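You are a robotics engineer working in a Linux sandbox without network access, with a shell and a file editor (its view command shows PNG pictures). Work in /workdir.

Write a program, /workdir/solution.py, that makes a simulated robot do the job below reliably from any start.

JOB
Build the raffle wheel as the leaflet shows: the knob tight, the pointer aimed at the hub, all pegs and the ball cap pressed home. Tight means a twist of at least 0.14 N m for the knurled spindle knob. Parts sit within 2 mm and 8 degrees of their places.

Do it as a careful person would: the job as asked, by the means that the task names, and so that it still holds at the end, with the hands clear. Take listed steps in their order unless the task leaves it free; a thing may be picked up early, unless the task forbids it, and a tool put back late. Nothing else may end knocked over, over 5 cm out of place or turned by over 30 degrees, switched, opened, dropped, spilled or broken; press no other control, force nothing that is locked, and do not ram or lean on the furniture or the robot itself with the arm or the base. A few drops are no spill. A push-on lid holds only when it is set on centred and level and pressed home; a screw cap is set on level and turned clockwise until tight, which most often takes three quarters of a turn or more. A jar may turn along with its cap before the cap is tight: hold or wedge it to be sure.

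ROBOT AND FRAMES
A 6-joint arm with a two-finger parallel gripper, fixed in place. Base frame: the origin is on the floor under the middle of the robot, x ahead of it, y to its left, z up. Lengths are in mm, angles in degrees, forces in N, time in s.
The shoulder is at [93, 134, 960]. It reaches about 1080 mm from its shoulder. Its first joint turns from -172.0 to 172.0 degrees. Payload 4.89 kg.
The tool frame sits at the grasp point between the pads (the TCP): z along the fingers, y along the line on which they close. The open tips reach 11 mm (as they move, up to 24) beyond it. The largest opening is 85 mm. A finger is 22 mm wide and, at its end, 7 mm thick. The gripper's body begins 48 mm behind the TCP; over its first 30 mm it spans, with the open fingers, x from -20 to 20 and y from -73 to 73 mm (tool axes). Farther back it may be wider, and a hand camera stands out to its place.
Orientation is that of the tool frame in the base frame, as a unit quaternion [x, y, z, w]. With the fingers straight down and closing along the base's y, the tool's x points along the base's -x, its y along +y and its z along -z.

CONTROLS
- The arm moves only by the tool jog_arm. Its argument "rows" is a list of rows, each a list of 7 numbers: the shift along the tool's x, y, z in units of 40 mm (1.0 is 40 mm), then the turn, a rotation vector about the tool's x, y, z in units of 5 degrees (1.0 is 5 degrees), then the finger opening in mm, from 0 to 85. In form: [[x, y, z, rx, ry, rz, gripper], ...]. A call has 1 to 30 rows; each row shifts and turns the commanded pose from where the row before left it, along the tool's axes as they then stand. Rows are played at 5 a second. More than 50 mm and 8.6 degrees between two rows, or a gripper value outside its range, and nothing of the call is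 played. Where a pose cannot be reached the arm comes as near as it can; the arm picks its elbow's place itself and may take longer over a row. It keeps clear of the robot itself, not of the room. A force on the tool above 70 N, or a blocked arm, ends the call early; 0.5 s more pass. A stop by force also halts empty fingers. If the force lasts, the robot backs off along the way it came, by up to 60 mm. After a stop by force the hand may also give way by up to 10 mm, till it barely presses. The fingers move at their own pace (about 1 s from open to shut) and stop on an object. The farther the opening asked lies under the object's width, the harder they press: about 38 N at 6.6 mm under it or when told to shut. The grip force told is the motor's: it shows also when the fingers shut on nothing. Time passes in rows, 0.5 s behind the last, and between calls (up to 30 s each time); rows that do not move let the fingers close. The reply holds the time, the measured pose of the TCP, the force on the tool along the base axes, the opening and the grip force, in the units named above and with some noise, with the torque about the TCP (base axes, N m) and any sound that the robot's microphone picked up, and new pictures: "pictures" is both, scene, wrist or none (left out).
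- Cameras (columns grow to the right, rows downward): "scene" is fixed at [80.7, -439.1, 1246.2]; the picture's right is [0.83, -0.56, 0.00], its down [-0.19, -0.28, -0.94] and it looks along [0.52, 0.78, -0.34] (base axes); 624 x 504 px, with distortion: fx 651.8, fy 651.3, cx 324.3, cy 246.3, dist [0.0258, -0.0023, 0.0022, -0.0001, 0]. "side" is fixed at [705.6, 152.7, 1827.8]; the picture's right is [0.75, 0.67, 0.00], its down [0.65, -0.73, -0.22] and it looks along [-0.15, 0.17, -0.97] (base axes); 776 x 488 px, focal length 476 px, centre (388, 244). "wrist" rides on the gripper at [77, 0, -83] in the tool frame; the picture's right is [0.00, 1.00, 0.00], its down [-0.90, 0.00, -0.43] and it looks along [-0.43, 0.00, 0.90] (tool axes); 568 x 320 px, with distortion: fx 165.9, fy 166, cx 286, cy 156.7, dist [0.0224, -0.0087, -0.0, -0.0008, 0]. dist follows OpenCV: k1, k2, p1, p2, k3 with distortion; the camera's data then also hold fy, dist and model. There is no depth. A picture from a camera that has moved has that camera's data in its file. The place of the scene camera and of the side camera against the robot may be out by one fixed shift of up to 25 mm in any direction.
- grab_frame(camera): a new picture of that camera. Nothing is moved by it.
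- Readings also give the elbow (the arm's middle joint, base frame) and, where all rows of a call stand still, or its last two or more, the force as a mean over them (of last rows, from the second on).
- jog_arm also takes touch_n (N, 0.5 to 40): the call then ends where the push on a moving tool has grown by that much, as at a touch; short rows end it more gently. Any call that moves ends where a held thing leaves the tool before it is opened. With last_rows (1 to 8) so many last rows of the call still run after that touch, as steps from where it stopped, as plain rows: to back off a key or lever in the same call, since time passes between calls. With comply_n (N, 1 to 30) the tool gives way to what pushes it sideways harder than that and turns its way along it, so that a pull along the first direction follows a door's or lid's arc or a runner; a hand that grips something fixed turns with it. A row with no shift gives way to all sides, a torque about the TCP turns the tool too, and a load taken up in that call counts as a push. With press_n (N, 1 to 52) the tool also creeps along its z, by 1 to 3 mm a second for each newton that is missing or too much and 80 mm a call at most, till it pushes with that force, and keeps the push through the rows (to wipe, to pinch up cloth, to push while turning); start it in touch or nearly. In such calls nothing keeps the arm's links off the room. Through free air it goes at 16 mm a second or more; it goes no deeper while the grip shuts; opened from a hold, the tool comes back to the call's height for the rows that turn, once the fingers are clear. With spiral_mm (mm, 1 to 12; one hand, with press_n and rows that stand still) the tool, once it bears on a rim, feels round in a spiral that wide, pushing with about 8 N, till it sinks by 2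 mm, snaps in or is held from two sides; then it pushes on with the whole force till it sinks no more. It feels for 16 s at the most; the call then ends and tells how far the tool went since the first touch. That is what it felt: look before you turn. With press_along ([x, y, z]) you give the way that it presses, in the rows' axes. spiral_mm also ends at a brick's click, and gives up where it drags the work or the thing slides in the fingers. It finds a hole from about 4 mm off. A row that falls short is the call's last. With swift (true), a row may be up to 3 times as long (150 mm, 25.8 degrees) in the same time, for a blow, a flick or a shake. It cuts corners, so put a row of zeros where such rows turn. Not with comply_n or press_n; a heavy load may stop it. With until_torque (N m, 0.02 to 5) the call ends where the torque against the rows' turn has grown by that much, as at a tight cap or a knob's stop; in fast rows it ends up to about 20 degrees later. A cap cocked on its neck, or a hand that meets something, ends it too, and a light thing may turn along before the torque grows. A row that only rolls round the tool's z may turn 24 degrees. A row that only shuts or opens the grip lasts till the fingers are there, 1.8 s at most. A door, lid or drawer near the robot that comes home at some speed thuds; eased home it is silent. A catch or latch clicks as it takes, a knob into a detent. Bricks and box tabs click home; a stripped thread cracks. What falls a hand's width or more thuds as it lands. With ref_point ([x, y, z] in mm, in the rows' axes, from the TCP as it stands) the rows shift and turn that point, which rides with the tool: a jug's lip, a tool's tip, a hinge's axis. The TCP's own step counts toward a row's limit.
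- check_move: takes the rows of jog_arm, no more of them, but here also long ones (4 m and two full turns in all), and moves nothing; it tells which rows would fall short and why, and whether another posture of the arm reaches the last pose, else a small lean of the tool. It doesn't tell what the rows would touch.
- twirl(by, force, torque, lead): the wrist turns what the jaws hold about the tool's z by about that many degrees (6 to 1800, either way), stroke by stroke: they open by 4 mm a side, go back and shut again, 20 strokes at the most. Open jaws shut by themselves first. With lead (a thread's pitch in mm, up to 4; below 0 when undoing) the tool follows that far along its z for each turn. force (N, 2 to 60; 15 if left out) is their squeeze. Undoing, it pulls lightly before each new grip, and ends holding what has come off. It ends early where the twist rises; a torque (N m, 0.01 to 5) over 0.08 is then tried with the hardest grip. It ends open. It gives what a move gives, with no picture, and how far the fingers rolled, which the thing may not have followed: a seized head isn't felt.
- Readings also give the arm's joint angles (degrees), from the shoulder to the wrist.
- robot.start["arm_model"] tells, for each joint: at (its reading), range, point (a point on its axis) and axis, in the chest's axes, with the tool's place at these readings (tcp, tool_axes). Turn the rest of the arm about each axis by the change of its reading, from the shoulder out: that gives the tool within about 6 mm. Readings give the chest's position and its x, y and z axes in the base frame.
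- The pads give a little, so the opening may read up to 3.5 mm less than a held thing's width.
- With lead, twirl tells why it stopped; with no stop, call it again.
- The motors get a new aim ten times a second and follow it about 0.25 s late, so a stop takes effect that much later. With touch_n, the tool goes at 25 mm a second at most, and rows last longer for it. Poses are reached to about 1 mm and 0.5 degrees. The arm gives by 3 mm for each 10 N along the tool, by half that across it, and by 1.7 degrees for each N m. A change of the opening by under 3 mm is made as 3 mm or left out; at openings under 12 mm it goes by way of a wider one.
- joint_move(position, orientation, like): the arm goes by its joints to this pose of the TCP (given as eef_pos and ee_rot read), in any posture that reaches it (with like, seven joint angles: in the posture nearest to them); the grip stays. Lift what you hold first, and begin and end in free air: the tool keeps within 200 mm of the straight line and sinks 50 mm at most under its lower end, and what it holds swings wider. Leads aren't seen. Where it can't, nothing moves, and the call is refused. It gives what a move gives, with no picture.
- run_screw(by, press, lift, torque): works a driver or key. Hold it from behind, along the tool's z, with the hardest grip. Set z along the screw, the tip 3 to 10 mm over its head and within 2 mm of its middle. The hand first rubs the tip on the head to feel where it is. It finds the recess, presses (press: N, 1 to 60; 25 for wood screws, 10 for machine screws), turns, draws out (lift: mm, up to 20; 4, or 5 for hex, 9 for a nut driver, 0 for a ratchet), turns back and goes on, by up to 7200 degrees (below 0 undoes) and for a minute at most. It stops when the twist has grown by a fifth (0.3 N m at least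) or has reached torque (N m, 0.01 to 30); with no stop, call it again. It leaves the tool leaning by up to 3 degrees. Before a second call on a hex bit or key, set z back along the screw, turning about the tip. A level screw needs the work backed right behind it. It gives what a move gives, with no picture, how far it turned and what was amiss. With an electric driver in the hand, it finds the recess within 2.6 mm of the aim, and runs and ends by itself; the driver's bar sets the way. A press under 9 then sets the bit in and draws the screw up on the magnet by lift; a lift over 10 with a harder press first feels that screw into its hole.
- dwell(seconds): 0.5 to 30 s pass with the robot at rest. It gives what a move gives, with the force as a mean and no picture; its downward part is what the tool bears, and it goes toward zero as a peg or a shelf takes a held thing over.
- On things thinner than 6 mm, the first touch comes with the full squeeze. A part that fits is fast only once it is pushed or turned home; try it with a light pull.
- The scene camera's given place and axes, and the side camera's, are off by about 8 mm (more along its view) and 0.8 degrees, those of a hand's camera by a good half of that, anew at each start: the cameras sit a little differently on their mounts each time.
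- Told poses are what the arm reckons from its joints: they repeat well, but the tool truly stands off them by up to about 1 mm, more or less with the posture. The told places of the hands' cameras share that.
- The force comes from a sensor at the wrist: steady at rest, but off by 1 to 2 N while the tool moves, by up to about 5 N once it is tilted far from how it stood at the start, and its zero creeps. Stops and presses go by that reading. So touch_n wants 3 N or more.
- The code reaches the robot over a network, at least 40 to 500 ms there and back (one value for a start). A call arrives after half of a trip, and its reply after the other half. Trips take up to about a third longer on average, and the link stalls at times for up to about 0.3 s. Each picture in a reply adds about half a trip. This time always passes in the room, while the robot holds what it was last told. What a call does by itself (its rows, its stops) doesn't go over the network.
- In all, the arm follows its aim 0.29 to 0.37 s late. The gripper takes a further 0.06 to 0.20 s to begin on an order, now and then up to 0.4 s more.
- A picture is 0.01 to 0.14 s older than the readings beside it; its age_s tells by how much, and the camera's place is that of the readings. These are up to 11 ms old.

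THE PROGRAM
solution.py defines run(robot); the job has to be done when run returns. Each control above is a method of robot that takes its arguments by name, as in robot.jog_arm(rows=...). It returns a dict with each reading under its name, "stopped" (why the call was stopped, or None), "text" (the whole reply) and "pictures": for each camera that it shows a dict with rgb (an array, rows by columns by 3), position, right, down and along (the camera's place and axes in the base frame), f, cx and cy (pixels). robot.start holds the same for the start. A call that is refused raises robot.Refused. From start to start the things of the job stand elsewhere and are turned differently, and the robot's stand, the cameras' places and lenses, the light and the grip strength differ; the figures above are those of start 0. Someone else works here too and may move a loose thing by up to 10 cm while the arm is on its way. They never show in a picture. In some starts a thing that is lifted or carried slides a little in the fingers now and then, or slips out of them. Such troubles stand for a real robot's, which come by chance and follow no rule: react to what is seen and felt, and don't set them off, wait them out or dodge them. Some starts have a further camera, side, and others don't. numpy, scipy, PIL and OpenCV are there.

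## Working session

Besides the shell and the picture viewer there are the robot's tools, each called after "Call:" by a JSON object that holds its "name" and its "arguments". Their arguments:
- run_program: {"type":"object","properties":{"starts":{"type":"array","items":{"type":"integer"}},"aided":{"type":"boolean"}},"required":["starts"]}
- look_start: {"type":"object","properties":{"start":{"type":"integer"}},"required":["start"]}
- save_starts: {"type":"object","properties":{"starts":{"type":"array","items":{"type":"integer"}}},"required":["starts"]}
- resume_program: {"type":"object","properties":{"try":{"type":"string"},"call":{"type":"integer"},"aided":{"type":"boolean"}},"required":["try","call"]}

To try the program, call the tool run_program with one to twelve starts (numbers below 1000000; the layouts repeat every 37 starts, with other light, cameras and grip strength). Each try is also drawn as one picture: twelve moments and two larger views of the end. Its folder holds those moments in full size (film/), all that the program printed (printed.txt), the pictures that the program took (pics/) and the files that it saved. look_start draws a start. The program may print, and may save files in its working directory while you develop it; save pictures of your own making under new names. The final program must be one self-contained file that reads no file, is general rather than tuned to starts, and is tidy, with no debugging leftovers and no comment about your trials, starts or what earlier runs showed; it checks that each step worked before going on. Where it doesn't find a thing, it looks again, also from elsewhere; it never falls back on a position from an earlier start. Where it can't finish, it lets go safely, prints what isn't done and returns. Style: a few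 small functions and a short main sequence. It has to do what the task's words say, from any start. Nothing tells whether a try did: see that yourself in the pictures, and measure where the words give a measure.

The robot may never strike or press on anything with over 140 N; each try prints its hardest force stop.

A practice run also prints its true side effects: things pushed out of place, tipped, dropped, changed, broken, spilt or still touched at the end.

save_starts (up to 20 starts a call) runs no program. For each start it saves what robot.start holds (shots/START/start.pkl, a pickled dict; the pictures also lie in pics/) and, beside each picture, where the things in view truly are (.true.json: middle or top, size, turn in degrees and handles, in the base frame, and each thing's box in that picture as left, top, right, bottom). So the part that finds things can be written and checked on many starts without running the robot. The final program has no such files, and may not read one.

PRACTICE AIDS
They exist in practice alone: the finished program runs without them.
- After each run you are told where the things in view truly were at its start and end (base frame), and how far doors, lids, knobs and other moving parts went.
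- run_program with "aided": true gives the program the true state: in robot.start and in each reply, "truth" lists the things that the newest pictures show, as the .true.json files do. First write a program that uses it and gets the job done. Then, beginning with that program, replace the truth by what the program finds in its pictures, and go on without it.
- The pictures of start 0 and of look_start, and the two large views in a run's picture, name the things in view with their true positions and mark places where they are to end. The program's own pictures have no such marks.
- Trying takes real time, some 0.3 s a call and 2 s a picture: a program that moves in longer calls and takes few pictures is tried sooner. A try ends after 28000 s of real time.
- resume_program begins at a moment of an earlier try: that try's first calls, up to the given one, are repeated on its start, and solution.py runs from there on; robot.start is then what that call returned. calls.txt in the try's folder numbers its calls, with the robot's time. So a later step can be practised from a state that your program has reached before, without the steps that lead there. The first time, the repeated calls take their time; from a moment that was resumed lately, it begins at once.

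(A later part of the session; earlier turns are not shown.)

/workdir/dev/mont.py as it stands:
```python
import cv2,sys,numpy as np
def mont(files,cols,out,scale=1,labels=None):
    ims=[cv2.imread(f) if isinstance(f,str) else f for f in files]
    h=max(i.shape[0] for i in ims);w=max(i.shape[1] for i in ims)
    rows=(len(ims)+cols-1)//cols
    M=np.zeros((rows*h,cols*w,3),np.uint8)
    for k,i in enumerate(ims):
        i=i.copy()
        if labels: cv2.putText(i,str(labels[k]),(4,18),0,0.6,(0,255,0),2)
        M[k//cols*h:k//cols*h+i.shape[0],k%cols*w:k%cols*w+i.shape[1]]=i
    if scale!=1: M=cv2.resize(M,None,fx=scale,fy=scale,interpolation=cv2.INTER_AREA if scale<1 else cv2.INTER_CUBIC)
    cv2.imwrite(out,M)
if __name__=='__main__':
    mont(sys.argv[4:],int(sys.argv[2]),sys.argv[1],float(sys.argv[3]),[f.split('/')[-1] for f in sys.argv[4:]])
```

```bash
cd /workdir && cat src/a_geo.py src/b_kit.py src/c_arm.py src/d_view.py
```

```text
"""Builds the raffle wheel: collar, wheel, washer, knob, twelve pegs, pillar, pointer and ball cap.

Things are found by their colour and measured by fitting their outlines to the hand camera's pictures.
Lengths are in mm, angles in degrees and forces in N; a pose is a 4 x 4 matrix in the base frame.
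"""
from copy import copy, deepcopy
from dataclasses import dataclass, replace
from functools import cache
from itertools import combinations, product

import cv2
import numpy as np
from numpy.linalg import inv, norm
from scipy.optimize import least_squares
from scipy.spatial.transform import Rotation


class Setback(Exception):
    """An attempt did not work; the step may be tried again."""


# ---------------------------------------------------------------- geometry

UP = np.array([0.0, 0.0, 1.0])


def pose(place=(0, 0, 0), turn=(0, 0, 0)):
    """The pose at a place, turned by a rotation vector."""
    result = np.eye(4)
    result[:3, :3] = cv2.Rodrigues(np.radians(np.array(turn, float)))[0]
    result[:3, 3] = place
    return result


def level(place=(0, 0, 0), yaw=0):
    return pose(place, UP * yaw)


def hand_pose(place, yaw, lean):
    """Fingers down, then leaning towards the heading yaw; a lean below zero raises the camera."""
    return level(place, yaw) @ pose(turn=(0, 180 - lean, 0))


def raised(frame, height):
    return pose(UP * height) @ frame


def carry(frame, points):
    return np.asarray(points) @ frame[:3, :3].T + frame[:3, 3]


def unit(vector):
    return vector / (norm(vector, axis=-1, keepdims=True) + 1e-9)


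def heading(vector):
    return np.degrees(np.arctan2(vector[1], vector[0]))


def wrap(angle, period=360):
    return (angle + period / 2) % period - period / 2


def turn_between(first, second):
    return Rotation.from_matrix(first[:3, :3].T @ second[:3, :3]).as_rotvec(degrees=True)


def apart(first, second):
    """The level distance between two poses."""
    return norm(first[:2, 3] - second[:2, 3])


def circle(radius, z, x=0, y=0):
    angle = np.linspace(0, 2 * np.pi, 21 + int(radius))
    return np.column_stack([x + radius * np.cos(angle), y + radius * np.sin(angle), z + 0 * angle])


def square(half_x, half_y, z, x=0):
    return np.array([[x + i * half_x, j * half_y, z] for i, j in ((1, 1), (-1, 1), (-1, -1), (1, -1), (1, 1))], float)


def lathe(*profile):
    return np.vstack([circle(radius, z) for radius, z in profile])


def block(half_x, half_y, bottom, top, x=0):
    return np.vstack([square(half_x, half_y, bottom, x), square(half_x, half_y, top, x)])


# ---------------------------------------------------------------- the kit

# A thing's frame lies at its foot, on its bore, with z up as it is built in. The base's x runs from spindle to post.
BASE_TOP, DISC_TOP, POST_X, SHANK = 20.4, 11.5, 150, 9
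WHEEL_HOLES = np.array([carry(level(yaw=15 + 30 * k), (98, 0, DISC_TOP)) for k in range(12)])
RACK_HOLES = np.array([(x, y, 15) for x in (-69, -23, 23, 69) for y in (-46, 0, 46)], float)
ORDER = ["collar", "wheel", "washer", "knob"] + 12 * ["peg"] + ["pillar", "pointer", "cap"]
SEATS = {"collar": (0, 0, 20.4), "wheel": (0, 0, 30.4), "washer": (0, 0, 62.4), "knob": (0, 0, 68),
         "pillar": (POST_X, 0, 20.4), "pointer": (POST_X, 0, 50.4), "cap": (POST_X, 0, 60.4)}
PUSH_FITS = ("peg", "cap")
SYMMETRY = {"pointer": 360, "pillar": 90, "wheel": 30}  # the other parts are round
GRIPS = {  # how high on its axis a part is held, how far below that the fingers reach, its width, and the best lean
    "collar": (7, 6, 32, 0), "wheel": (24, 10, 40, 0), "washer": (4, 3, 30, 0), "knob": (11.5, 7, 30, 0),
    "peg": (28, 14, 12, -35), "pillar": (21, 12, 26, -5), "pointer": (7, 6, 26, 0), "cap": (14, 8, 18, -20),
}

SOLIDS = {  # convex pieces
    "base": [block(155, 125, 0, BASE_TOP, 25), lathe((5, 20), (5, 67)), lathe((4, 67), (4, 79), (3, 80)),
             block(4.8, 4.8, 20, 60, POST_X), lathe((3.6, 60), (3.6, 68)) + (POST_X, 0, 0)],
    "rack": [block(88, 65, 0, 15)],
    "collar": [lathe((16, 0), (16, 10))],
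    "wheel": [lathe((110, 0), (110, DISC_TOP)), lathe((20, DISC_TOP), (20, 32))],
    "washer": [lathe((15, 0), (15, 5))],
    "knob": [lathe((9, 0), (9, 6.5)), lathe((15, 6.5), (15, 16.5), (8, 19.2), (1, 20))],
    "peg": [lathe((2.2, 0), (3, 1), (3, SHANK)), lathe((6, SHANK), (6, 24), (5.6, 31.5), (4.3, 33))],
    "pillar": [block(13, 13, 0, 30)],
    "pointer": [block(13, 13, 0, 10), np.vstack([block(0, 9.5, 0, 10, -13), block(0, 3.5, 0, 10, -36)]),
                block(11.5, 1.2, 0, 10, -47.5)],
    "cap": [lathe((7.5, 0), (7.5, 9)), lathe(*[(9 * np.cos(a), 14 + 9 * np.sin(a)) for a in np.linspace(-0.6, 1.5, 9)])],
    "spindle": [lathe((5, 66.5), (4.5, 68)), lathe((3.5, 68), (3.5, 80))],  # its bright top only
    "post": [block(4.8, 4.8, 59, 59.5, POST_X), lathe((3.6, 59.5), (3.6, 69)) + (POST_X, 0, 0)],
}
MARKS = {  # lines on upper faces
    "base": [],
    "rack": [circle(3.6, z, x, y) for x, y, z in RACK_HOLES],
    "collar": [circle(6, 10)],
    "wheel": [circle(2.75, z, x, y) for x, y, z in WHEEL_HOLES]
             + [hole * [(0.35, 0.35, 1), (0.94, 0.94, 1)] for hole in WHEEL_HOLES],
    "washer": [circle(5.4, 5)],
    "pillar": [square(5.5, 5.5, 30)],
    "pointer": [square(5.5, 5.5, 10)],
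    "spindle": [circle(3.3, 80)],
    "post": [circle(3.5, 69, POST_X)],
}


@dataclass(eq=False)
class Thing:
    kind: str
    pose: np.ndarray
    score: float = 0.0
    on: object = None  # the Thing that it is fitted to

    @property
    def solids(self):
        sunk = self.kind == "peg" and self.on is not None
        return [carry(self.pose, solid) for solid in SOLIDS[self.kind][sunk:]]

    @property
    def lying(self):
        return abs(self.pose[2, 2]) < 0.7

    @property
    def built_in(self):
        return self.on is not None and self.on.kind != "rack"

    @property
    def foot(self):
        return np.vstack(self.solids)[:, 2].min()

    @property
    def middle(self):
        points = np.vstack(SOLIDS[self.kind])
        return carry(self.pose, (points.min(0) + points.max(0)) / 2)


# ---------------------------------------------------------------- the arm

SHOULDER = np.array([60.0, 0.0, 960.0])  # on the first joint's axis
UPPER_ARM, FOREARM, SIDESTEP, WRIST, HAND = 425.0, 392.0, 134.0, 100.0, 242.1
JOINT_RANGE = np.array([[-166, -10, 10, -60, 20, -167], [166, 108, 160, 268, 160, 167]])
PAD = 11  # half a finger's width


def forward(joints):
    q1, q2, q3, q4, q5, q6 = np.radians(joints)
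    out, side = np.array([np.cos(q1), np.sin(q1), 0]), np.array([-np.sin(q1), np.cos(q1), 0])
    upper, fore, link = (np.sin(a) * out + np.cos(a) * UP for a in (q2, q2 + q3, q2 + q3 - q4 + np.pi / 2))
    z = np.sin(q5) * np.cross(side, link) + np.cos(q5) * side
    x = np.sin(q6) * np.cross(link, z) - np.cos(q6) * link
    place = SHOULDER + UPPER_ARM * upper + FOREARM * fore + SIDESTEP * side + WRIST * link + HAND * z
    return np.vstack([np.column_stack([x, np.cross(z, x), z, place]), (0, 0, 0, 1)])


def postures(tools):
    """For an array of tool poses: the joint angles (nan where out of reach) and points along wrist and forearm."""
    x, z = tools[:, :3, 0], tools[:, :3, 2]
    wrist = tools[:, :3, 3] - HAND * z - SHOULDER
    with np.errstate(invalid="ignore"):
        q1 = np.arctan2(wrist[:, 1], wrist[:, 0]) - np.arcsin(SIDESTEP / norm(wrist[:, :2], axis=1))
        out = np.column_stack([np.cos(q1), np.sin(q1), 0 * q1])
        side = np.cross(UP, out)
        pitch = np.arctan2(-(z * out).sum(1), -z[:, 2])
        link = np.cos(pitch)[:, None] * out - np.sin(pitch)[:, None] * UP
        end = wrist - WRIST * link - SIDESTEP * side
        q3 = np.arccos(((end ** 2).sum(1) - UPPER_ARM ** 2 - FOREARM ** 2) / (2 * UPPER_ARM * FOREARM))
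    q2 = np.arctan2((end * out).sum(1), end[:, 2]) - np.arctan2(FOREARM * np.sin(q3), UPPER_ARM + FOREARM * np.cos(q3))
    q6 = np.arctan2((x * np.cross(link, z)).sum(1), -(x * link).sum(1))
    joints = np.degrees(np.column_stack([q1, q2, q3, q2 + q3 - pitch, np.arccos((z * side).sum(1)), q6]))
    within = ((joints > JOINT_RANGE[0]) & (joints < JOINT_RANGE[1])).all(1) & ((wrist * out).sum(1) > 120)
    joints[~within] = np.nan
    elbow = UPPER_ARM * (np.sin(q2)[:, None] * out + np.cos(q2)[:, None] * UP)
    links = [wrist + 60 * z, wrist - 20 * z, wrist - WRIST * link, end + 60 * side, end, 0.7 * end + 0.3 * elbow]
    return joints, np.nan_to_num(np.stack(links, 1)) + SHOULDER


def fingertip(opening):
    """How far the fingers reach beyond the grasp point."""
    return np.interp(opening, (14, 30, 45, 60, 85), (24.5, 24.0, 22.2, 18.8, 11.3))


def hand_boxes(opening):
    """Fingers, body and camera as (x, y, z) ranges in the tool frame."""
    gap, tip = opening / 2, fingertip(opening)
    finger = [((-PAD, PAD), (gap, gap + 7.5), (tip - 38, tip)), ((-14, 14), (gap + 2, gap + 15), (tip - 45, tip - 19)),
              ((-20, 20), (gap + 2, gap + 30), (tip - 62, tip - 42)), ((-20, 20), (4 + gap / 2, 62 + gap / 4), (-78, tip - 62))]
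    mirrored = [(x, (-y[1], -y[0]), z) for x, y, z in finger]
    body = [((-40, 40), (-42, 42), (-150, -72)), ((-60, -35), (-30, 30), (-120, -70)), ((40, 101), (-19, 19), (-113, -75))]
    return finger + mirrored + body


def trued(joints, errors):
    """The small motion that takes a told pose to the real one, given the zero errors of four joints."""
    return forward(joints + np.r_[0, errors[6:], 0]) @ inv(forward(joints))


class Arm:
    def __init__(self, robot):
        self.robot, self.reply = robot, robot.start
        self.errors = np.zeros(10)  # of the camera's mount (shift, turn) and of four joints' zeros
        self.opening, self.heard = 85.0, ""
        self.held = None  # a Thing, with its pose in the tool frame
        self.held_width, self.taken_from = 0.0, None

    @property
    def joints(self):
        return np.delete(self.reply["joint angles"], 2)

    @property
    def pose(self):
        turn = Rotation.from_quat(self.reply["ee_rot"]).as_rotvec(degrees=True)
        return trued(self.joints, self.errors) @ pose(self.reply["eef_pos"], turn)

    def play(self, steps, **options):
        """Plays steps (shift and turn in the tool's axes); tells whether they all ran."""
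        rows = [[*(np.asarray(step) / (40, 40, 40, 5, 5, 5)).tolist(), float(self.opening)] for step in steps]
        for first in range(0, len(rows), 30):
            self.reply = self.robot.jog_arm(rows=rows[first:first + 30], **options)
            self.heard += str(self.reply.get("heard", ""))
            if self.reply["stopped"] or "out of reach" in self.reply["text"]:
                return False
        return True

    def follow(self, path, stride=45.0, **options):
        steps, here = [], self.pose
        for goal in path:
            count = int(max(norm(goal[:3, 3] - here[:3, 3]) / stride, norm(turn_between(here, goal)) / 8.4)) + 1
            shift, turn = (goal[:3, 3] - here[:3, 3]) / count, turn_between(here, goal) / count
            for _ in range(count):
                steps.append(np.r_[shift @ here[:3, :3], turn])
                here = here @ pose(steps[-1][:3], turn)
        return self.play(steps, **options)

    def shift(self, *legs, **options):
        return self.follow([pose(total) @ self.pose for total in np.cumsum(legs, axis=0)], **options)

    def fingers(self, opening):
        self.opening = opening
        self.play([np.zeros(6)])

    def look(self):
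        picture = self.robot.grab_frame(camera="wrist")["pictures"]["wrist"]
        return View(picture, self)


# ---------------------------------------------------------------- pictures

EDGE_COLOURS = np.array([[0.25, 0.25, 0.25], [1, -1, 0], [0.5, 0.5, -1]], np.float32)  # hue counts more than shade
NEAR, FAR = (3, 2, 1.5, 1), (7, 4, 2.5, 1.5, 1)  # within how many pixels the rounds of a fit look for edges
FIXED = 0.01
RESTING = (20, 20, FIXED, FIXED, FIXED, 20)  # how far a fit may shift a thing along x, y and z, and turn it about them
ROCKING = (20, 20, 0.5, 0.3, 0.3, 20)
SLIDING = (2, 2, FIXED, FIXED, FIXED, FIXED)


class View:
    """One picture with its camera; in the hand camera's, the fingers are masked."""

    def __init__(self, picture, arm=None):
        self.rgb = picture["rgb"].astype(np.float32)
        self.lens = np.array([[picture["f"], 0, picture["cx"]], [0, picture.get("fy", picture["f"]), picture["cy"]], [0, 0, 1]])
        self.dist = np.array(picture.get("dist", np.zeros(5)), float)
        axes = Rotation.from_matrix(np.column_stack([picture[axis] for axis in ("right", "down", "along")]))
        self.pose = self.told = pose(picture["position"], axes.as_rotvec(degrees=True))
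        self.clear = np.pad(np.ones(np.subtract(self.rgb.shape[:2], 8), np.float32), 4)
        if arm:
            self.joints = arm.joints
            self.correct(arm.errors)
            for box in hand_boxes(arm.reply["width"])[:8] + [((-23, 23), (-40, 40), (-60, -48))]:
                self.hide(carry(arm.pose, list(product(*box))))

    def correct(self, errors):
        self.pose = trued(self.joints, errors) @ self.told @ pose(errors[:3], errors[3:6])
        return self

    def hide(self, solid):
        hull = cv2.convexHull(self.project(solid).round().astype(np.int32))
        cv2.polylines(cv2.fillConvexPoly(self.clear, hull, 0), [hull], True, 0, 3)

    def project(self, points):
        local = (points - self.pose[:3, 3]) @ self.pose[:3, :3]
        x, y = (local[..., i] / np.maximum(local[..., 2], 1) for i in (0, 1))
        k1, k2, p1, p2, k3 = self.dist
        r2 = np.minimum(x * x + y * y, 4.5)
        gain = 1 + r2 * (k1 + r2 * (k2 + r2 * k3)) + 2 * np.clip(p1 * y + p2 * x, -0.1, 0.1)
        return np.stack([x * gain + p2 * r2, y * gain + p1 * r2], -1) * self.lens.diagonal()[:2] + self.lens[:2, 2]

    def rays(self, pixels):
        flat = cv2.undistortPoints(np.array(pixels, float).reshape(-1, 1, 2), self.lens, self.dist)[:, 0]
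        return unit(np.column_stack([flat, np.ones(len(flat))]) @ self.pose[:3, :3].T)

    def from_above(self, grid):
        """The colours at a grid of points, and where they are in view."""
        pixels = self.project(grid)
        return sample(self.rgb, pixels), sample(self.clear, pixels) > 0.9


def sample(image, pixels):
    where = np.array(pixels, np.float32, ndmin=3).clip(-9, 9999)
    return cv2.remap(image, where, None, cv2.INTER_CUBIC).reshape(pixels.shape[:-1] + image.shape[2:])


def level_grid(middle, reach, cell):
    steps = np.arange(-reach, reach + cell / 2, cell)
    return np.stack(np.meshgrid(steps, steps, [0.0]), -1)[:, :, 0] + middle


def outline(view, thing):
    """Points on a thing's silhouette and marks that it does not hide itself, with their normals in the picture."""
    solids = thing.solids
    rims = [solid[cv2.convexHull(view.project(solid).astype(np.float32), returnPoints=False)[:, 0]] for solid in solids]
    lines = [np.vstack([rim, rim[:1]]) for rim in rims]
    if unit(view.pose[:3, 3] - thing.pose[:3, 3]) @ thing.pose[:3, 2] > 0.1:
        lines += [carry(thing.pose, mark) for mark in MARKS.get(thing.kind, ())]
    points, normals, owners = [], [], []
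    for owner, line in enumerate(lines):
        legs = np.diff(view.project(line).clip(-2000, 2000), axis=0)
        run = np.r_[0, np.cumsum(norm(legs, axis=1) + 1e-6)]
        count = int(np.clip(run[-1] / 1.5, 6, 150))
        leg, part = np.divmod(np.interp((np.arange(count) + 0.5) * run[-1] / count, run, np.arange(len(run))), 1)
        leg = leg.astype(int)
        points.append(line[leg] + part[:, None] * (line[leg + 1] - line[leg]))
        normals.append(unit(legs[leg, ::-1] * (1, -1)))
        owners.append(np.full(count, owner))
    points, normals, owners = np.vstack(points), np.vstack(normals), np.concatenate(owners)
    pixels, shown = view.project(points), np.ones(len(points), bool)
    for owner, line in enumerate(lines[:len(solids)]):
        corners = view.project(line)
        outward = unit(np.diff(corners, axis=0)[:, ::-1] * (1, -1))
        covered = (pixels @ outward.T - (corners[1:] * outward).sum(1)).max(1) < 0.3
        if owner or thing.kind not in MARKS:  # what rises from a marked first piece shows against it
            shown &= ~covered | (owners == owner) | (owners >= len(solids)) & (thing.kind in ("spindle", "post"))
    return points[shown], normals[shown]


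def find_edges(view, pixels, normals, reach, flatten):
    """How far along each normal the strongest colour edge lies, and whether there is one."""
    along = np.arange(-reach - 0.75, reach + 0.8, 0.25)
    colours = sample(view.rgb, pixels[:, None] + normals[:, None] * along[:, None])
    colours = colours @ EDGE_COLOURS.T * (150 / (np.abs(colours).mean(2, keepdims=True) + 8)) ** flatten
    slope, along = norm(colours[:, 4:] - colours[:, :-4], axis=2), along[3:-3]
    before, here, after = slope[:, :-2], slope[:, 1:-1], slope[:, 2:]
    peaks = here * (here >= before) * (here > after) * (1 - 0.4 * (along / reach) ** 2)
    best = np.arange(len(peaks)), peaks.argmax(1)
    fine = 0.125 * (before - after)[best] / np.minimum((before - 2 * here + after)[best], -1e-6)
    return along[best[1]] + fine.clip(-0.2, 0.2), peaks[best] > 5


def match(view, thing, reach):
    """Outline points with an edge near them, their normals, those edges' pixels, and the count of points in view."""
    points, normals = outline(view, thing)
    pixels = view.project(points)
    seen = sample(view.clear, pixels) > 0.9
    offset, found = find_edges(view, pixels, normals, reach, 0.75 if thing.kind == "peg" else 0.3)
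    use = seen & found
    return points[use], normals[use], (pixels + normals * offset[:, None])[use], seen


def misfit(view, matched, motion=np.eye(4)):
    points, normals, edges, _ = matched
    return ((view.project(carry(motion, points)) - edges) * normals).sum(1)


def about(middle, change):
    """The motion by a shift and a turn (six numbers) about a point."""
    return pose(middle + change[:3], change[3:]) @ pose(-middle)


def surest(things):
    return max(things, key=lambda thing: thing.score, default=None)


def fit(views, thing, reaches=NEAR, freedom=RESTING):
    """The thing moved onto the edges in the pictures; its score is the share of its outline that lies on them."""
    thing, total = replace(thing), np.zeros(6)
    stiffness = np.diag(1 / np.square(freedom))
    for reach in reaches:
        matches = [(view, match(view, thing, reach)) for view in views]
        middle, change = thing.solids[-1].mean(0), np.zeros(6)
        gaps = [np.concatenate([misfit(*pair, about(middle, probe)) for pair in matches]) for probe in np.eye(7, 6) * 0.1]
        slopes = (np.array(gaps[:6]) - gaps[6]) / 0.1
        for scale in (reach, reach / 2, reach / 4):
            weighted = slopes / (1 + ((gaps[6] + change @ slopes) / scale) ** 2)
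            change = -np.linalg.solve(weighted @ slopes.T + stiffness, weighted @ gaps[6] + stiffness @ total)
        thing.pose, total = about(middle, change) @ thing.pose, total + change
    matches = [(view, match(view, thing, 2.2)) for view in views]
    seen = np.concatenate([matched[3] for _, matched in matches])
    on_edge = sum(np.clip(1.5 - 1.25 * np.abs(misfit(*pair)), 0, 1).sum() for pair in matches)
    return replace(thing, score=on_edge / max(seen.sum(), min(0.7 * len(seen) / len(views), 60)))
```

```bash
cd /workdir && cat dev/dv.py dev/rec.py; grep -n "" runs/015_start107/dbg.txt | sed -n '/\] peg/,$p' | head -75 | cut -c1-170
```

```text
import sys,pickle,glob,json; sys.path.insert(0,'/workdir/dev')
from sol import *
import sol
from mont import mont
np.set_printoptions(suppress=True,linewidth=200,precision=2)
class Fake:
    def __init__(s,start): s.start=start
def mkview(pic,reply,errors=np.zeros(10)):
    a=Arm(Fake(reply)); a.errors=np.array(errors,float); v=View(pic,a); v.tool=a.pose; return v
def start(n): return pickle.load(open(f'/workdir/shots/{n}/start.pkl','rb'))
def truth(n):
    out={}
    for f in glob.glob(f'/workdir/shots/{n%37}/pics/*.true.json'):
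        for t in json.load(open(f))['things']: out[(t['name'],tuple(t['centre']))]=t
    return list(out.values())
def rec(run,n):
    f=open(f'/workdir/runs/{run:03d}_start{n}/rec.pkl','rb'); out=[]
    while True:
        try: e=pickle.load(f)
        except Exception: return out
        for p in e[2]['pictures'].values(): p['rgb']=cv2.imdecode(p['rgb'],1)
        out.append(e)
def startno(run): return int(glob.glob(f'/workdir/runs/{run:03d}_*')[0].split('start')[-1])
def show(v,things=(),box=None,k=2,mask=True,pad=12):
    pts=[v.project(outline(v,t)[0]) for t in things]
    if box=='auto':
        uv=np.vstack(pts); c=(uv.min(0)+uv.max(0))/2; r=(uv.max(0)-uv.min(0)).max()/2+pad; box=[*(c-r),*(c+r)]; k=k/(2*r)
    if box is None: box=[0,0,*v.rgb.shape[1::-1]]
    im=v.rgb[...,::-1].copy()
    if mask: im[...,0]+=(1-v.clear)*60
    M=np.array([[k,0,-box[0]*k],[0,k,-box[1]*k]],float)
    im=cv2.warpAffine(im,M,(int(round((box[2]-box[0])*k)),int(round((box[3]-box[1])*k))),flags=cv2.INTER_CUBIC).clip(0,255).astype(np.uint8)
    for t,uv in zip(things,pts):
        uv=(uv-box[:2])*k
        for p in uv.clip(-9,9999): cv2.circle(im,tuple(np.round(p).astype(int).tolist()),1 if k>3 else 0,(255,255,0),-1)
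        if len(uv): cv2.putText(im,f'{t.kind[:3]}{t.score*100:.0f}',tuple(uv.max(0).clip(-99,9999).astype(int).tolist()),0,.4,(255,0,0),1)
    return im
S11=(3,8,11,12,15,18,20,21,24,30,33,36)
def views11(n):
    E,z=pickle.load(open('/workdir/dev/cal11.pkl','rb'))[n]; L=rec(11,n); V=[]
    for i,e in enumerate(L):
        if e[0]=='grab_frame': V.append(mkview(e[2]['pictures']['wrist'],L[i-1][2],E)); V[-1].truth=e[2]['truth']
    return V,z+.5
KIND={'raffle wheel base':'base','brass thrust collar':'collar','number wheel':'wheel','blue fibre washer':'washer','green pillar':'pillar','brass pointer':'pointer','knurled spindle knob':'knob','wheel peg':'peg'}
def true_thing(t,dz=0):
    k=KIND.get(t['name'],'cap'); c=np.array(t['centre'],float); T=level([*c[:2],t['foot_top_z'][0]+dz],t['yaw'])
    if k=='base': T=T@pose((-25,0,0))
    if k=='pointer': T=T@pose((11.5,0,0))
    if k=='peg' and t['tilt']>45: T=T@pose((16.5,0,6),(0,-90,0))
    return Thing(k,T)
def load(run,n):
    E,z,leaf,things=pickle.load(open(f'/workdir/runs/{run:03d}_start{n}/bench.pkl','rb')); L=rec(run,n); V=[]; last=L[0][2]
    for i,e in enumerate(L):
        if e[0]=='grab_frame': v=mkview(e[2]['pictures']['wrist'],last,E); v.truth=e[2].get('truth'); v.stack=e[3]; v.i=i; V.append(v)
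        else: last=e[2]
    return V,z,leaf,[Thing(*t[:2]) for t in things]
class Run:
    "a recorded run: state(i) is what the program believed when it made call i"
    def __init__(s,run,n):
        s.L=rec(run,n); s.S={}; s.n=n; f=open(f'/workdir/runs/{run:03d}_start{n}/state.pkl','rb')
        while True:
            try: e=pickle.load(f); s.S[e[0]]=e[1:]
            except Exception: break
    def arm(s,i):
        j=i
        while 'eef_pos' not in s.L[j][2]: j-=1
        a=Arm(Fake(s.L[j][2])); E,z,h,T=s.S[max(i,1)]; a.errors=E; a.held=h and Thing(*h); return a
    def bench(s,i):
        E,z,h,T=s.S[i]; b=Bench(); b.table=z; b.things=[Thing(*t[:3]) for t in T]
        for t,u in zip(b.things,T): t.on=None if u[3] is None else b.things[u[3]]
        return b
    def view(s,i): return View(s.L[i][2]['pictures']['wrist'],s.arm(i))
    def looks(s,*names): return [i for i,e in enumerate(s.L) if e[0]=='grab_frame' and all(n in e[3] for n in names)]
    def true(s,i,kind,near):
        return min((t for t in s.L[i][2]['truth'] if KIND.get(t['name'],'cap')==kind),key=lambda t:norm(np.array(t['centre'])-near),default=None)
def runs(run): return sorted(int(d.split('start')[-1]) for d in glob.glob(f'/workdir/runs/{run:03d}_*'))
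def profile(v,T,r,z0,z1,k=12,step=2,gamma=1):
    "picture laid on the plane through T's z axis that faces the camera"
    z=T[:3,2]; x=unit(np.cross(z,T[:3,3]-v.pose[:3,3])); Z,X=np.meshgrid(np.arange(z1,z0,-1/k),np.arange(-r,r,1/k),indexing='ij')
    im=sample(v.rgb,v.project(T[:3,3]+Z[...,None]*z+X[...,None]*x)).clip(0,255); im=np.ascontiguousarray((255*(im/255)**gamma).astype(np.uint8)[...,::-1])
    for h in range(int(np.ceil(z0/step))*step,z1,step):
        y=int((z1-h)*k); cv2.putText(im,str(h),(0,y+4),0,.38,(255,0,0))
        for u in range(-int(r/step)*step+step,r,step): im[y-1:y+1,int((u+r)*k)-1:int((u+r)*k)+1]=(255,0,0) if u else (0,0,255)
    return im


_run = run


def run(robot):
    import pickle, traceback, sys, time

    class Rec:
        def __init__(s):
            s.n = -1; s.t = 0; s.f = open('rec.pkl', 'wb'); s.start = robot.start; s.Refused = robot.Refused; s.g = open('state.pkl', 'wb')
            s.put('start', {}, robot.start)

        def put(s, name, k, r):
            s.n += 1; s.t = r.get('time_s', s.t); r = dict(r); r['pictures'] = {c: {**p, 'rgb': cv2.imencode('.png', p['rgb'])[1]} for c, p in (r.get('pictures') or {}).items()}
            pickle.dump((name, k, r, [f.name for f in traceback.extract_stack()[-9:-2]]), s.f); s.f.flush()

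        def __getattr__(s, name):
            def call(**k):
                f = sys._getframe()
                while f and not {'arm', 'bench'} <= set(f.f_locals): f = f.f_back
                if f:
                    a, b = f.f_locals['arm'], f.f_locals['bench']; T = b.things
                    pickle.dump((s.n + 1, a.errors, b.table, a.held and (a.held.kind, a.held.pose), [(t.kind, t.pose, t.score, T.index(t.on) if t.on in T else None) for t in T]), s.g); s.g.flush()
                r = getattr(robot, name)(**k); s.put(name, k, r); return r
            return call
    global dbg
    log = open('dbg.txt', 'w'); R = Rec()
    np.set_printoptions(suppress=True, precision=2, linewidth=200, legacy='1.25')
    def dbg(*a): print(f'[{R.n} {R.t:.0f}]', *[round(x, 2) if isinstance(x, float) else x for x in a], file=log, flush=True)
    try:
        _run(R)
    except Exception:
        traceback.print_exc(file=sys.stdout)
    print('cpu', round(time.process_time()))


def dbg_bench(arm, bench, count=[0]):
    import pickle
    data = (arm.errors, bench.table, bench.leaflet, [(t.kind, t.pose, t.score, t.on and t.on.kind) for t in bench.things])
    pickle.dump(data, open(f'bench{count[0] or ""}.pkl', 'wb')); count[0] += 1
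18:[73 121] peg 2 [0.79 0.64 0.48 0.43]
19:[73 121] collar [ 544.61 -402.42  754.53] False cost 10.41
20:[75 149]   refresh collar 0.91 [ 0.19  0.07 -0.  ] [ 0.  0. -0.]
21:[77 151]   refresh collar 0.88 [ 0.06 -0.24 -0.41] [ 0. -0. -0.]
22:[79 157]   touched -0.0 -0.41
23:[79 157]   refresh collar 0.89 [ 0.01 -0.02 -0.  ] [ 0. -0.  0.]
24:[80 158]   grip 32.0 [0.2, 0.0, 2.8] [-0.41 -0.56 -0.89]
25:[82 160]   in hand 0.53 0.62 0.46 [-0.87  0.    0.74] 1.53
26:[84 165]   in hand 0.56 0.85 0.92 [-1.41  0.    0.82] 1.85
27:[84 165]   refresh base 0.43 [-0.02  0.44 -0.  ] [-0.   -0.   -1.15]
28:[84 165]   pin 0.72 [ 0.57 -0.19 -0.  ]
29:[87 168]   in hand 0.5 0.8 1.07 [-1.46  0.    0.7 ] 1.1
30:[88 174]    slide 5 23.56 [0.8, -1.3, -1.7]
31:[89 177]    slide 9 5.26 [3.4, -2.4, -2.2]
32:[89 177]    try 0 0 False [ 0.2  -0.16  5.26] [3.4, -2.4, -2.2]
33:[91 180]   in hand 0.72 0.77 0.23 [-0.63  0.    0.69] 0.57
34:[93 183]   in hand 0.75 0.81 0.29 [-0.51  0.    0.81] 1.07
35:[93 183]   refresh base 0.53 [-1.07  0.55 -0.  ] [-0.   -0.    0.08]
36:[93 183]   pin 0.78 [ 0.88 -0.36 -0.  ]
37:[96 186]   in hand 0.72 0.78 0.32 [-0.34  0.    0.83] 0.07
38:[97 190]    slide 5 45.96 [1.6, -1.9, 0.1]
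39:[98 195]    slide 9 -0.04 [5.2, -0.5, 2.9]
40:[98 195]    try 0.6 0 True [-0.14 -0.05 -0.04] [5.2, -0.5, 2.9]
41:[101 199]   confirm 0.68 0.59 [0.28 0.12 0.  ] -3.63
42:[101 199] wheel [644.   178.04 765.53] False cost 9.27
43:[103 203]   refresh wheel 0.96 [-0.16  0.01  0.  ] [ 0.   -0.    0.05]
44:[105 206]   refresh wheel 0.93 [-0.02  0.02  0.31] [ 0.   -0.    0.04]
45:[108 212]   grip 38.9 [-0.3, -1.2, 0.3] [ 0.17  0.28 -0.03]
46:[110 214]   in hand 0.79 0.84 0.61 [-0.49  0.    0.39] 0.29
47:[112 219]   in hand 0.53 0.62 1.03 [-0.71  0.    0.85] 0.02
48:[112 219]   refresh base 0.65 [-0.95 -0.61 -0.  ] [ 0.   -0.    0.69]
49:[112 219]   pin 0.62 [ 0.42 -0.06  0.  ]
50:[115 223]   in hand 0.56 0.64 0.96 [-0.64  0.    0.81] 0.16
51:[116 230]    slide 5 0.93 [-0.2, -0.1, 2.2]
52:[116 230]    try 0 0 True [-0.21  0.29  0.93] [-0.2, -0.1, 2.2]
53:[119 234]   confirm 0.79 0.71 [1.07 0.79 0.  ] -0.36
54:[119 234] washer [ 655.07 -561.84  752.03] False cost 15.33
55:[121 238]   refresh washer 0.78 [ 0.1  0.6 -0. ] [0. 0. 0.]
56:[123 240]   refresh washer 0.76 [-0.05 -0.24 -0.36] [ 0.  0. -0.]
57:[125 246]   touched -0.05 -0.36
58:[125 246]   refresh washer 0.76 [ 0.06 -0.07 -0.  ] [0. 0. 0.]
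59:[126 247]   grip 29.7 [-0.1, -0.2, 2.9] [ 0.32  0.18 -0.87]
60:[128 249]   in hand 0.39 0.49 0.73 [-0.79  0.    0.14] 2.46
61:[130 254]   in hand 0.54 0.69 0.84 [-0.89 -0.    0.16] 3.34
62:[130 254]   refresh base 0.55 [-2.63  0.13 -0.  ] [ 0.   -0.    0.96]
63:[130 254]   pin 0.79 [ 2.78 -0.22  0.  ]
64:[133 258]   in hand 0.53 0.61 0.45 [-0.5  -0.    0.11] 1.63
65:[134 262]    slide 5 5.17 [0.5, -0.5, 0.4]
66:[135 263]    slide 9 0.07 [-0.1, 0.1, 6.0]
67:[135 263]    try 0 0 True [-0.17 -0.21  0.07] [-0.1, 0.1, 6.0]
68:[138 267]   confirm 0.87 0.58 [-1.04 -0.33  0.  ] 2.51
69:[138 267] knob [ 584.6  -319.49  759.53] False cost 8.68
70:[140 270]   refresh knob 0.84 [-0.29  0.73 -0.  ] [-0. -0. -0.]
71:[142 272]   refresh knob 0.89 [ 0.36 -0.05 -0.29] [-0.  0.  0.]
72:[145 278]   grip 29.7 [0.2, -0.9, 0.9] [0.24 0.12 0.77]
73:[147 280]   in hand 0.77 0.77 0.13 [-0.17 -0.    0.33] 0.72
74:[149 285]   in hand 0.48 0.7 0.65 [ 0.38 -0.    0.3 ] 0.95
75:[149 285]   refresh base 0.79 [-1.86 -0.36  0.  ] [ 0.    0.   -0.94]
76:[149 285]   pin 0.81 [ 1.77  0.66 -0.  ]
77:[152 288]   in hand 0.56 0.73 0.67 [ 0.47 -0.    0.18] 0.11
78:[153 291]    slide 5 9.13 [-1.0, -0.5, -0.8]
79:[153 291]    try 0 0 True [-0.21 -0.3   9.13] [-1.0, -0.5, -0.8]
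80:[154 334]    twirl None [ 645.66 -139.35  854.02]
81:[155 386]    twirl None [ 645.46 -139.45  852.82]
82:[156 438]    twirl None [ 645.56 -139.35  851.52]
83:[157 465]    twirl the twist at the wrist rose to the torque asked for [ 645.36 -139.85  851.12]
84:[159 468] peg [ 733.38 -594.19  755.53] True cost inf
85:[159 468]  stopover 168.32
86:[161 504]   refresh peg 0.9 [-0.56 -0.32  0.  ] [-1.22  0.    0.  ]
87:[163 506]   refresh peg 0.92 [-0.19  0.02  0.01] [ 0.5  0.  -0. ]
88:[166 513]   grip 11.9 [-1.1, 0.6, 4.4] [ 0.13  0.85 -1.48]
89:[171 527] peg [ 644.87 -481.86  755.53] True cost 119.04
90:[173 533]   refresh peg 0.74 [-0.4 -1.2 -0. ] [-0.49  0.    0.  ]
91:[175 535]   refresh peg 0.73 [-0.43  0.19 -0.08] [-1.9  0.  -0. ]
92:[177 540]   touched -0.03 -0.08
```

```bash
cd /workdir && sed -n '89,135p' runs/015_start107/dbg.txt | cut -c1-150; for n in 106 108 109 110 112 113 114 115 117; do echo == $n; grep -E "\] peg \[|   try|press" runs/015_start$n/dbg.txt | sed -n '/\] peg \[/,$p' | awk '/\] peg/{printf "\n%s %s: ", $1, $NF} /press/{printf "%s@%s%s ", $4,$5, ($0~/snap/)?"S":""} /try/{printf "| "}'; echo; done
```

```text
[171 527] peg [ 644.87 -481.86  755.53] True cost 119.04
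[173 533]   refresh peg 0.74 [-0.4 -1.2 -0. ] [-0.49  0.    0.  ]
[175 535]   refresh peg 0.73 [-0.43  0.19 -0.08] [-1.9  0.  -0. ]
[177 540]   touched -0.03 -0.08
[177 540]   refresh peg 0.73 [-0.02 -0.02 -0.  ] [-0.01  0.    0.  ]
[178 542]   grip 11.9 [1.8, -1.3, 0.8] [ 0.35  1.13 -1.26]
[180 544]   in hand 0.18 0.27 1.28 [0.7  0.   0.74] 1.13
[182 549]   in hand 0.19 0.29 0.58 [0.46 0.   0.14] -0.69
[182 549]   refresh wheel 0.93 [-0.1  0.6  0.4] [ 0.   -0.02 -0.4 ]
[185 554]   in hand 0.2 0.28 0.71 [0.41 0.   0.39] 0.35
[185 554]   refresh wheel 0.94 [ 0.16 -0.67  0.56] [-0.04  0.05  0.03]
[186 558]    press 8 4.67  [1.6, -1.5, 1.4]
[187 562]    press 20 -6.93  [0.8, -1.9, 16.0]
[188 564]    press 40 -8.53  [1.2, 2.1, 46.6]
[188 564]    try 0 0 False [-0.28 -1.3  -8.53] [1.2, 2.1, 46.6]
[190 566]   in hand 0.0 0.25 3.85 [2.68 0.   1.45] -0.93
[192 570]   in hand 0.0 0.13 3.1 [ 2.03 -0.    1.34] 0.49
[192 570]   refresh wheel 0.92 [-0.23  0.39  0.22] [-0.06 -0.   -0.09]
[195 575]   in hand 0.03 0.37 4.05 [2.68 0.   1.72] 0.24
[195 575]   refresh wheel 0.94 [ 0.03  0.05 -0.16] [ 0.02 -0.01  0.07]
[196 580]    press 8 -1.23  [1.4, -1.7, 1.6]
[197 582]    press 20 -6.63  [1.0, -4.3, 16.3]
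[198 585]    press 40 -8.43  [-0.8, -2.3, 47.6]
[198 585]    try 1.2 0 False [ 0.25 -1.99 -8.43] [-0.8, -2.3, 47.6]
[200 587]   in hand 0.01 0.36 4.88 [ 3.39 -0.    1.86] -0.55
[202 591]   in hand 0.0 0.25 5.28 [3.61 0.   2.1 ] -0.22
[202 591]   refresh wheel 0.92 [ 0.09 -0.16  0.14] [ 0.02 -0.01  0.26]
[205 596]   in hand 0.06 0.22 4.44 [ 3.35 -0.    1.31] -2.84
[205 596]   refresh wheel 0.94 [ 0.13 -0.05  0.  ] [0.   0.03 0.04]
[206 601]    press 8 -7.18  [1.7, -0.5, 5.7]
[207 603]    press 20 -7.88  [1.2, -2.0, 19.1]
[208 606]    press 40 -8.78  [1.2, 2.0, 48.3]
[208 606]    try 1.2 180 False [ 0.29 -1.33 -8.78] [1.2, 2.0, 48.3]
[210 608]   in hand 0.02 0.21 4.38 [ 3.18 -0.    1.47] -1.62
[212 611]   in hand 0.05 0.35 5.06 [ 3.71 -0.    1.65] -2.23
[212 611]   refresh wheel 0.93 [ 0.   -0.02 -0.18] [-0.05 -0.03 -0.51]
[215 617]   in hand 0.02 0.29 4.88 [ 3.46 -0.    1.76] -1.3
[215 617]   refresh wheel 0.94 [0.03 0.04 0.05] [0.02 0.03 0.04]
[216 622]    press 8 -6.78  [1.7, -0.9, 4.2]
[217 624]    press 20 -7.68  [1.2, -1.8, 18.2]
[218 626]    press 40 -8.98  [0.8, 2.5, 46.1]
[218 626]    try 1.2 60 False [ 0.72 -1.66 -8.98] [0.8, 2.5, 46.1]
[220 628]   in hand 0.03 0.28 4.75 [ 3.45 -0.    1.6 ] -1.86
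[222 632]   in hand 0.0 0.29 5.83 [ 3.98 -0.    2.33] -0.17
[222 632]   refresh wheel 0.92 [-0.31  0.02  0.28] [ 0.04 -0.01 -0.26]
[225 637]   in hand 0.03 0.29 5.26 [3.49 0.   2.27] 0.68
[225 637]   refresh wheel 0.93 [ 0.08 -0.15 -0.15] [0.02 0.01 0.08]
== 106

[212 inf: 
[224 inf: 
[236 127.5: 8@6.09 20@-8.0 40@-9.39 | 8@-5.68 20@-8.78 40@-9.58 | 8@-2.91 20@-7.91 40@-10.0 | 8@-7.73 20@-8.93 40@-9.53 | 8@-7.5 20@-8.5 40@-9.3 | 8@-7.89 20@-8.69 40@-9.79 | 8@-7.3 20@-8.7 40@-9.7 | 
[357 120.79: 8@3.65 20@-5.94 40@-9.84 | 8@-7.68 20@-8.18 40@-9.98 | 8@-7.65 20@-9.05 40@-9.85 | 8@-8.33 20@-8.83 40@-9.63 | 8@-7.77 20@-9.17 40@-9.87 | 8@-7.93 20@-8.73 40@-9.53 | 8@-8.51 20@-8.81 40@-10.01 | 
== 108

[149 179.46: 8@6.08 20@-4.52 40@-6.22 | 8@0.36 20@-4.54 40@-4.84 | 8@-4.55 20@-4.66 40@-5.06 | 8@-4.1 20@-4.4 40@-4.9 | 8@-4.5 20@-4.8 40@-5.31 | 8@-4.7 20@-4.9 40@-5.3 | 8@-4.43 20@-4.73 40@-6.23 | 
[293 171.06: 8@4.75 20@-7.75 40@-9.05 | 8@-6.25 20@-7.85 40@-9.05 | 8@-6.89 20@-7.79 40@-9.09 | 8@-7.09 20@-7.89 40@-9.0 | 8@-6.86 20@-7.96 40@-8.86 | 8@-7.14 20@-7.95 40@-8.75 | 8@-7.09 20@-7.99 40@-8.89 | 
[413 189.33: 8@4.33 20@-7.18 40@-8.68 | 8@-0.86 20@-7.27 40@-8.47 | 8@-6.34 20@-7.35 40@-8.44 | 8@-6.65 20@-7.36 40@-8.46 | 8@-5.62 20@-7.42 40@-8.43 | 8@-5.64 20@-7.04 40@-8.65 | 8@-5.69 20@-7.29 40@-8.09 | 
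== 109

[220 126.13: 8@4.05 20@-5.56S | 
[238 135.88: 8@5.76 20@-6.75 40@-7.85 | 8@-0.99 20@-6.69 40@-7.79 | 8@-6.35 20@-7.35 40@-7.75 | 8@-6.39 20@-6.89 40@-8.19 | 8@-6.44 20@-7.14 40@-8.14 | 8@-6.46 20@-7.36 40@-8.06 | 8@-6.6 20@-7.2 40@-8.0 | 
[358 125.23: 8@3.68 20@-6.23S | 
[376 inf: 
[376 inf: 
[388 inf: 
[388 130.73: 8@5.06 20@-2.24 40@-7.34 | 8@-0.95 20@-7.05 40@-8.45 | 8@-5.64 20@-6.94 40@-8.14 | 8@-6.75 20@-7.45 40@-7.94 | 8@-6.81 20@-7.31 40@-8.41 | 8@-5.95 20@-6.65 40@-7.75 | 8@-5.83 20@-6.74 40@-8.04 | 
[508 119.62: 8@7.49 20@-5.41 40@-9.72 | 8@-6.68 20@-7.68 40@-8.48 | 8@-7.43 20@-8.43 40@-9.24 | 8@-8.08 20@-9.48 40@-10.28 | 8@-7.97 20@-9.07 40@-10.17 | 8@-7.86 20@-9.56 40@-10.26 | 8@-8.17 20@-9.17 40@-10.07 | 
== 110

[150 147.66: 8@3.95 20@-6.96S | 
[168 119.18: 8@5.61 20@4.22 | 8@0.33 20@-4.48S | 
[195 133.2: 8@6.08 20@-5.43S | 
[214 26.9: 8@5.63 20@4.23 | 8@4.83 20@2.53 40@-7.97 | 8@-7.82 20@-8.71 40@-10.52 | 8@-7.54 20@-7.93 40@-10.14 | 8@-8.4 20@-9.2 40@-10.0 | 8@-8.05 20@-9.35 40@-10.05 | 8@-8.16 20@-8.86 40@-9.76 | 
[333 inf: 
[345 120.82: 8@5.49 20@2.79 40@-7.42 | 8@-5.29 20@-6.99 40@-8.09 | 8@-6.52 20@-7.52 40@-8.02 | 8@-6.49 20@-7.5 40@-8.0 | 8@-6.53 20@-7.13 40@-8.33 | 8@-6.45 20@-7.25 40@-8.05 | 8@-6.58 20@-7.68 40@-8.49 | 
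[465 118.93: 8@3.58 20@-6.83 40@-9.13 | 8@-4.44 20@-4.64 40@-6.65 | 8@-4.43 20@-4.94 40@-4.93 | 8@-3.17 20@-3.37 40@-3.67 | 8@-3.45 20@-3.65 40@-3.85 | 8@-3.49 20@-3.69 40@-4.4 | 8@-3.49 20@-3.69 40@-4.29 | 
[585 119.31: 8@5.08 20@1.98 40@-7.93 | 8@-7.12 20@-7.63 40@-8.53 | 8@-5.65 20@-7.35 40@-8.35 | 8@-6.63 20@-7.13 40@-8.24 | 8@-6.49 20@-7.7 40@-8.2 | 8@-6.73 20@-7.33 40@-8.14 | 8@-6.6 20@-7.5 40@-8.41 | 
== 112

[229 118.36: 8@4.34 20@-6.77S | 
[247 199.15: 
[293 inf: 
[305 143.85: 8@3.11 20@-4.89 40@-7.29 | 8@-0.97 20@-5.77 40@-7.07 | 8@-5.83 20@-6.43 40@-7.63 | 8@-5.79 20@-7.09 40@-7.59 | 8@-6.91 20@-7.02 40@-7.51 | 8@-7.31 20@-7.61 40@-8.21 | 8@-7.22 20@-7.61 40@-8.31 | 
[426 121.75: 8@3.18 20@-5.93 40@-6.03 | 8@-0.47 20@-5.87 40@-6.27 | 8@-5.93 20@-6.32 40@-6.52 | 8@-6.46 20@-7.26 40@-8.76 | 8@-6.74 20@-7.44 40@-8.54 | 8@-6.89 20@-7.89 40@-9.09 | 8@-6.47 20@-6.37 40@-6.97 | 
[546 138.95: 8@2.13 20@-6.07 40@-7.27 | 8@-4.01 20@-6.71 40@-7.71 | 8@-2.07 20@-6.67 40@-7.97 | 8@-6.45 20@-6.74 40@-7.84 | 8@-6.34 20@-6.84 40@-7.64 | 8@-6.43 20@-6.93 40@-7.83 | 8@-6.25 20@-6.65 40@-7.45 | 
== 113

[147 297.17: 8@5.92 20@4.82 | 8@3.97 20@-0.23 40@-7.63 | 8@-3.4 20@-4.1 40@-7.69 | 8@-6.97 20@-7.37 40@-8.27 | 8@-6.73 20@-7.63 40@-8.23 | 8@-6.24 20@-7.14 40@-7.84 | 8@-6.0 20@-6.8 40@-7.6 | 
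[266 130.43: 8@5.05 20@3.75 40@-7.55 | 8@-4.59 20@-5.09 40@-7.19 | 8@-5.77 20@-6.37 40@-8.07 | 8@-5.8 20@-6.7 40@-7.5 | 8@-6.02 20@-6.02 40@-7.12 | 8@-5.54 20@-6.44 40@-7.54 | 8@-5.88 20@-6.58 40@-7.78 | 
[386 200.53: 8@5.32 20@-3.78S | 
[404 126.44: 8@6.14 20@-5.55S | 
[422 201.72: 8@4.7 20@-4.3S | 
[440 inf: 
[486 inf: 
[498 inf: 
[510 121.79: 8@5.1 20@4.3 | 8@2.91 20@-4.98S | 
[537 126.31: 8@6.49 20@4.09 40@-6.0 | 8@-1.65 20@-1.85 40@-3.64 | 8@-2.34 20@-2.24 40@-3.74 | 8@-1.58 20@-1.69 40@-3.18 | 8@-1.55 20@-1.94 40@-3.24 | 8@-1.69 20@-1.69 40@-3.19 | 8@-1.72 20@-1.82 40@-3.42 | 
== 114

[262 247.79: 8@6.77 20@-4.74 40@-7.84 | 8@-6.51 20@-7.01 40@-7.61 | 8@-6.52 20@-7.01 40@-7.92 | 8@-6.23 20@-6.93 40@-7.63 | 8@-6.17 20@-6.77 40@-7.77 | 8@-6.32 20@-7.22 40@-8.22 | 8@-6.51 20@-7.01 40@-7.91 | 
[382 225.32: 
[426 inf: 
[438 163.55: 8@6.61 20@-5.7S | 
[456 143.06: 8@5.18 20@-4.93 40@-8.34 | 8@-6.33 20@-7.33 40@-8.73 | 8@-7.66 20@-8.16 40@-8.87 | 8@-8.26 20@-8.66 40@-9.06 | 8@-8.01 20@-8.51 40@-9.01 | 8@-7.96 20@-8.46 40@-9.07 | 8@-7.67 20@-8.37 40@-8.87 | 
== 115

[149 inf: 
[161 115.8: 8@6.16 20@-7.23 40@-8.03 | 8@-6.76 20@-8.16 40@-8.66 | 8@-8.18 20@-8.38 40@-9.47 | 8@-8.08 20@-8.38 40@-9.08 | 8@-8.1 20@-8.3 40@-9.1 | 8@-7.39 20@-8.39 40@-9.09 | 8@-8.33 20@-8.63 40@-9.33 | 
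[281 123.91: 8@4.69 20@-6.6 40@-8.0 | 8@-6.46 20@-7.26 40@-8.16 | 8@-6.54 20@-7.24 40@-8.33 | 8@-6.29 20@-6.88 40@-8.08 | 8@-6.81 20@-7.6 40@-8.3 | 8@-6.55 20@-6.95 40@-7.14 | 8@-6.41 20@-6.91 40@-8.4 | 
[401 119.55: 8@5.35 20@-6.45 40@-7.94 | 8@-5.67 20@-6.66 40@-7.76 | 8@-5.78 20@-5.88 40@-6.08 | 8@-5.95 20@-5.95 40@-7.05 | 8@-5.91 20@-6.8 40@-7.69 | 8@-6.05 20@-5.95 40@-7.34 | 8@-6.41 20@-7.31 40@-8.31 | 
[521 129.66: 8@0.78 20@-7.22 40@-8.61 | 8@-1.43 20@-6.63 40@-7.82 | 8@-2.29 20@-5.19 40@-6.68 | 8@-4.31 20@-4.71 40@-5.01 | 8@-4.44 20@-4.74 40@-5.14 | 8@-4.55 20@-4.65 40@-4.95 | 8@-4.58 20@-4.68 40@-5.07 | 
== 117

[174 306.35: 8@4.33 20@-5.07S | 
[192 inf: 
[204 122.46: 8@5.76 20@-5.84S | 
[222 131.03: 8@4.89 20@-6.91 40@-9.62 | 8@-7.55 20@-8.25 40@-9.26 | 8@-7.64 20@-8.74 40@-9.44 | 8@-7.8 20@-8.51 40@-9.31 | 8@-7.17 20@-8.27 40@-9.18 | 8@-7.18 20@-8.38 40@-9.49 | 8@-7.77 20@-8.47 40@-9.57 | 
[343 121.83: 8@4.41 20@-7.69 40@-9.3 | 8@-7.62 20@-8.42 40@-9.52 | 8@-7.2 20@-8.1 40@-9.3 | 8@-7.35 20@-8.35 40@-9.15 | 8@-7.54 20@-8.44 40@-9.34 | 8@-7.82 20@-8.62 40@-9.42 | 8@-7.49 20@-8.09 40@-9.4 | 
[463 128.39: 8@4.85 20@-6.96 40@-9.66 | 8@-7.98 20@-8.48 40@-9.58 | 8@-7.13 20@-8.43 40@-9.43 | 8@-7.76 20@-8.46 40@-9.57 | 8@-7.44 20@-8.44 40@-9.74 | 8@-7.65 20@-8.45 40@-9.45 | 8@-7.41 20@-8.31 40@-9.61 | 
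[583 145.69: 8@2.16 20@-5.54S | 
[601 131.49: 8@3.54 20@-4.56 40@-8.57 | 8@-4.56 20@-7.26 40@-8.27 | 8@-2.5 20@-6.4 40@-7.91 | 8@-4.54 20@-7.35 40@-7.95 | 8@-4.28 20@-6.58 40@-7.58 | 8@-1.96 20@-3.66 40@-8.16 | 8@-7.59 20@-7.8 40@-8.6 | 
```

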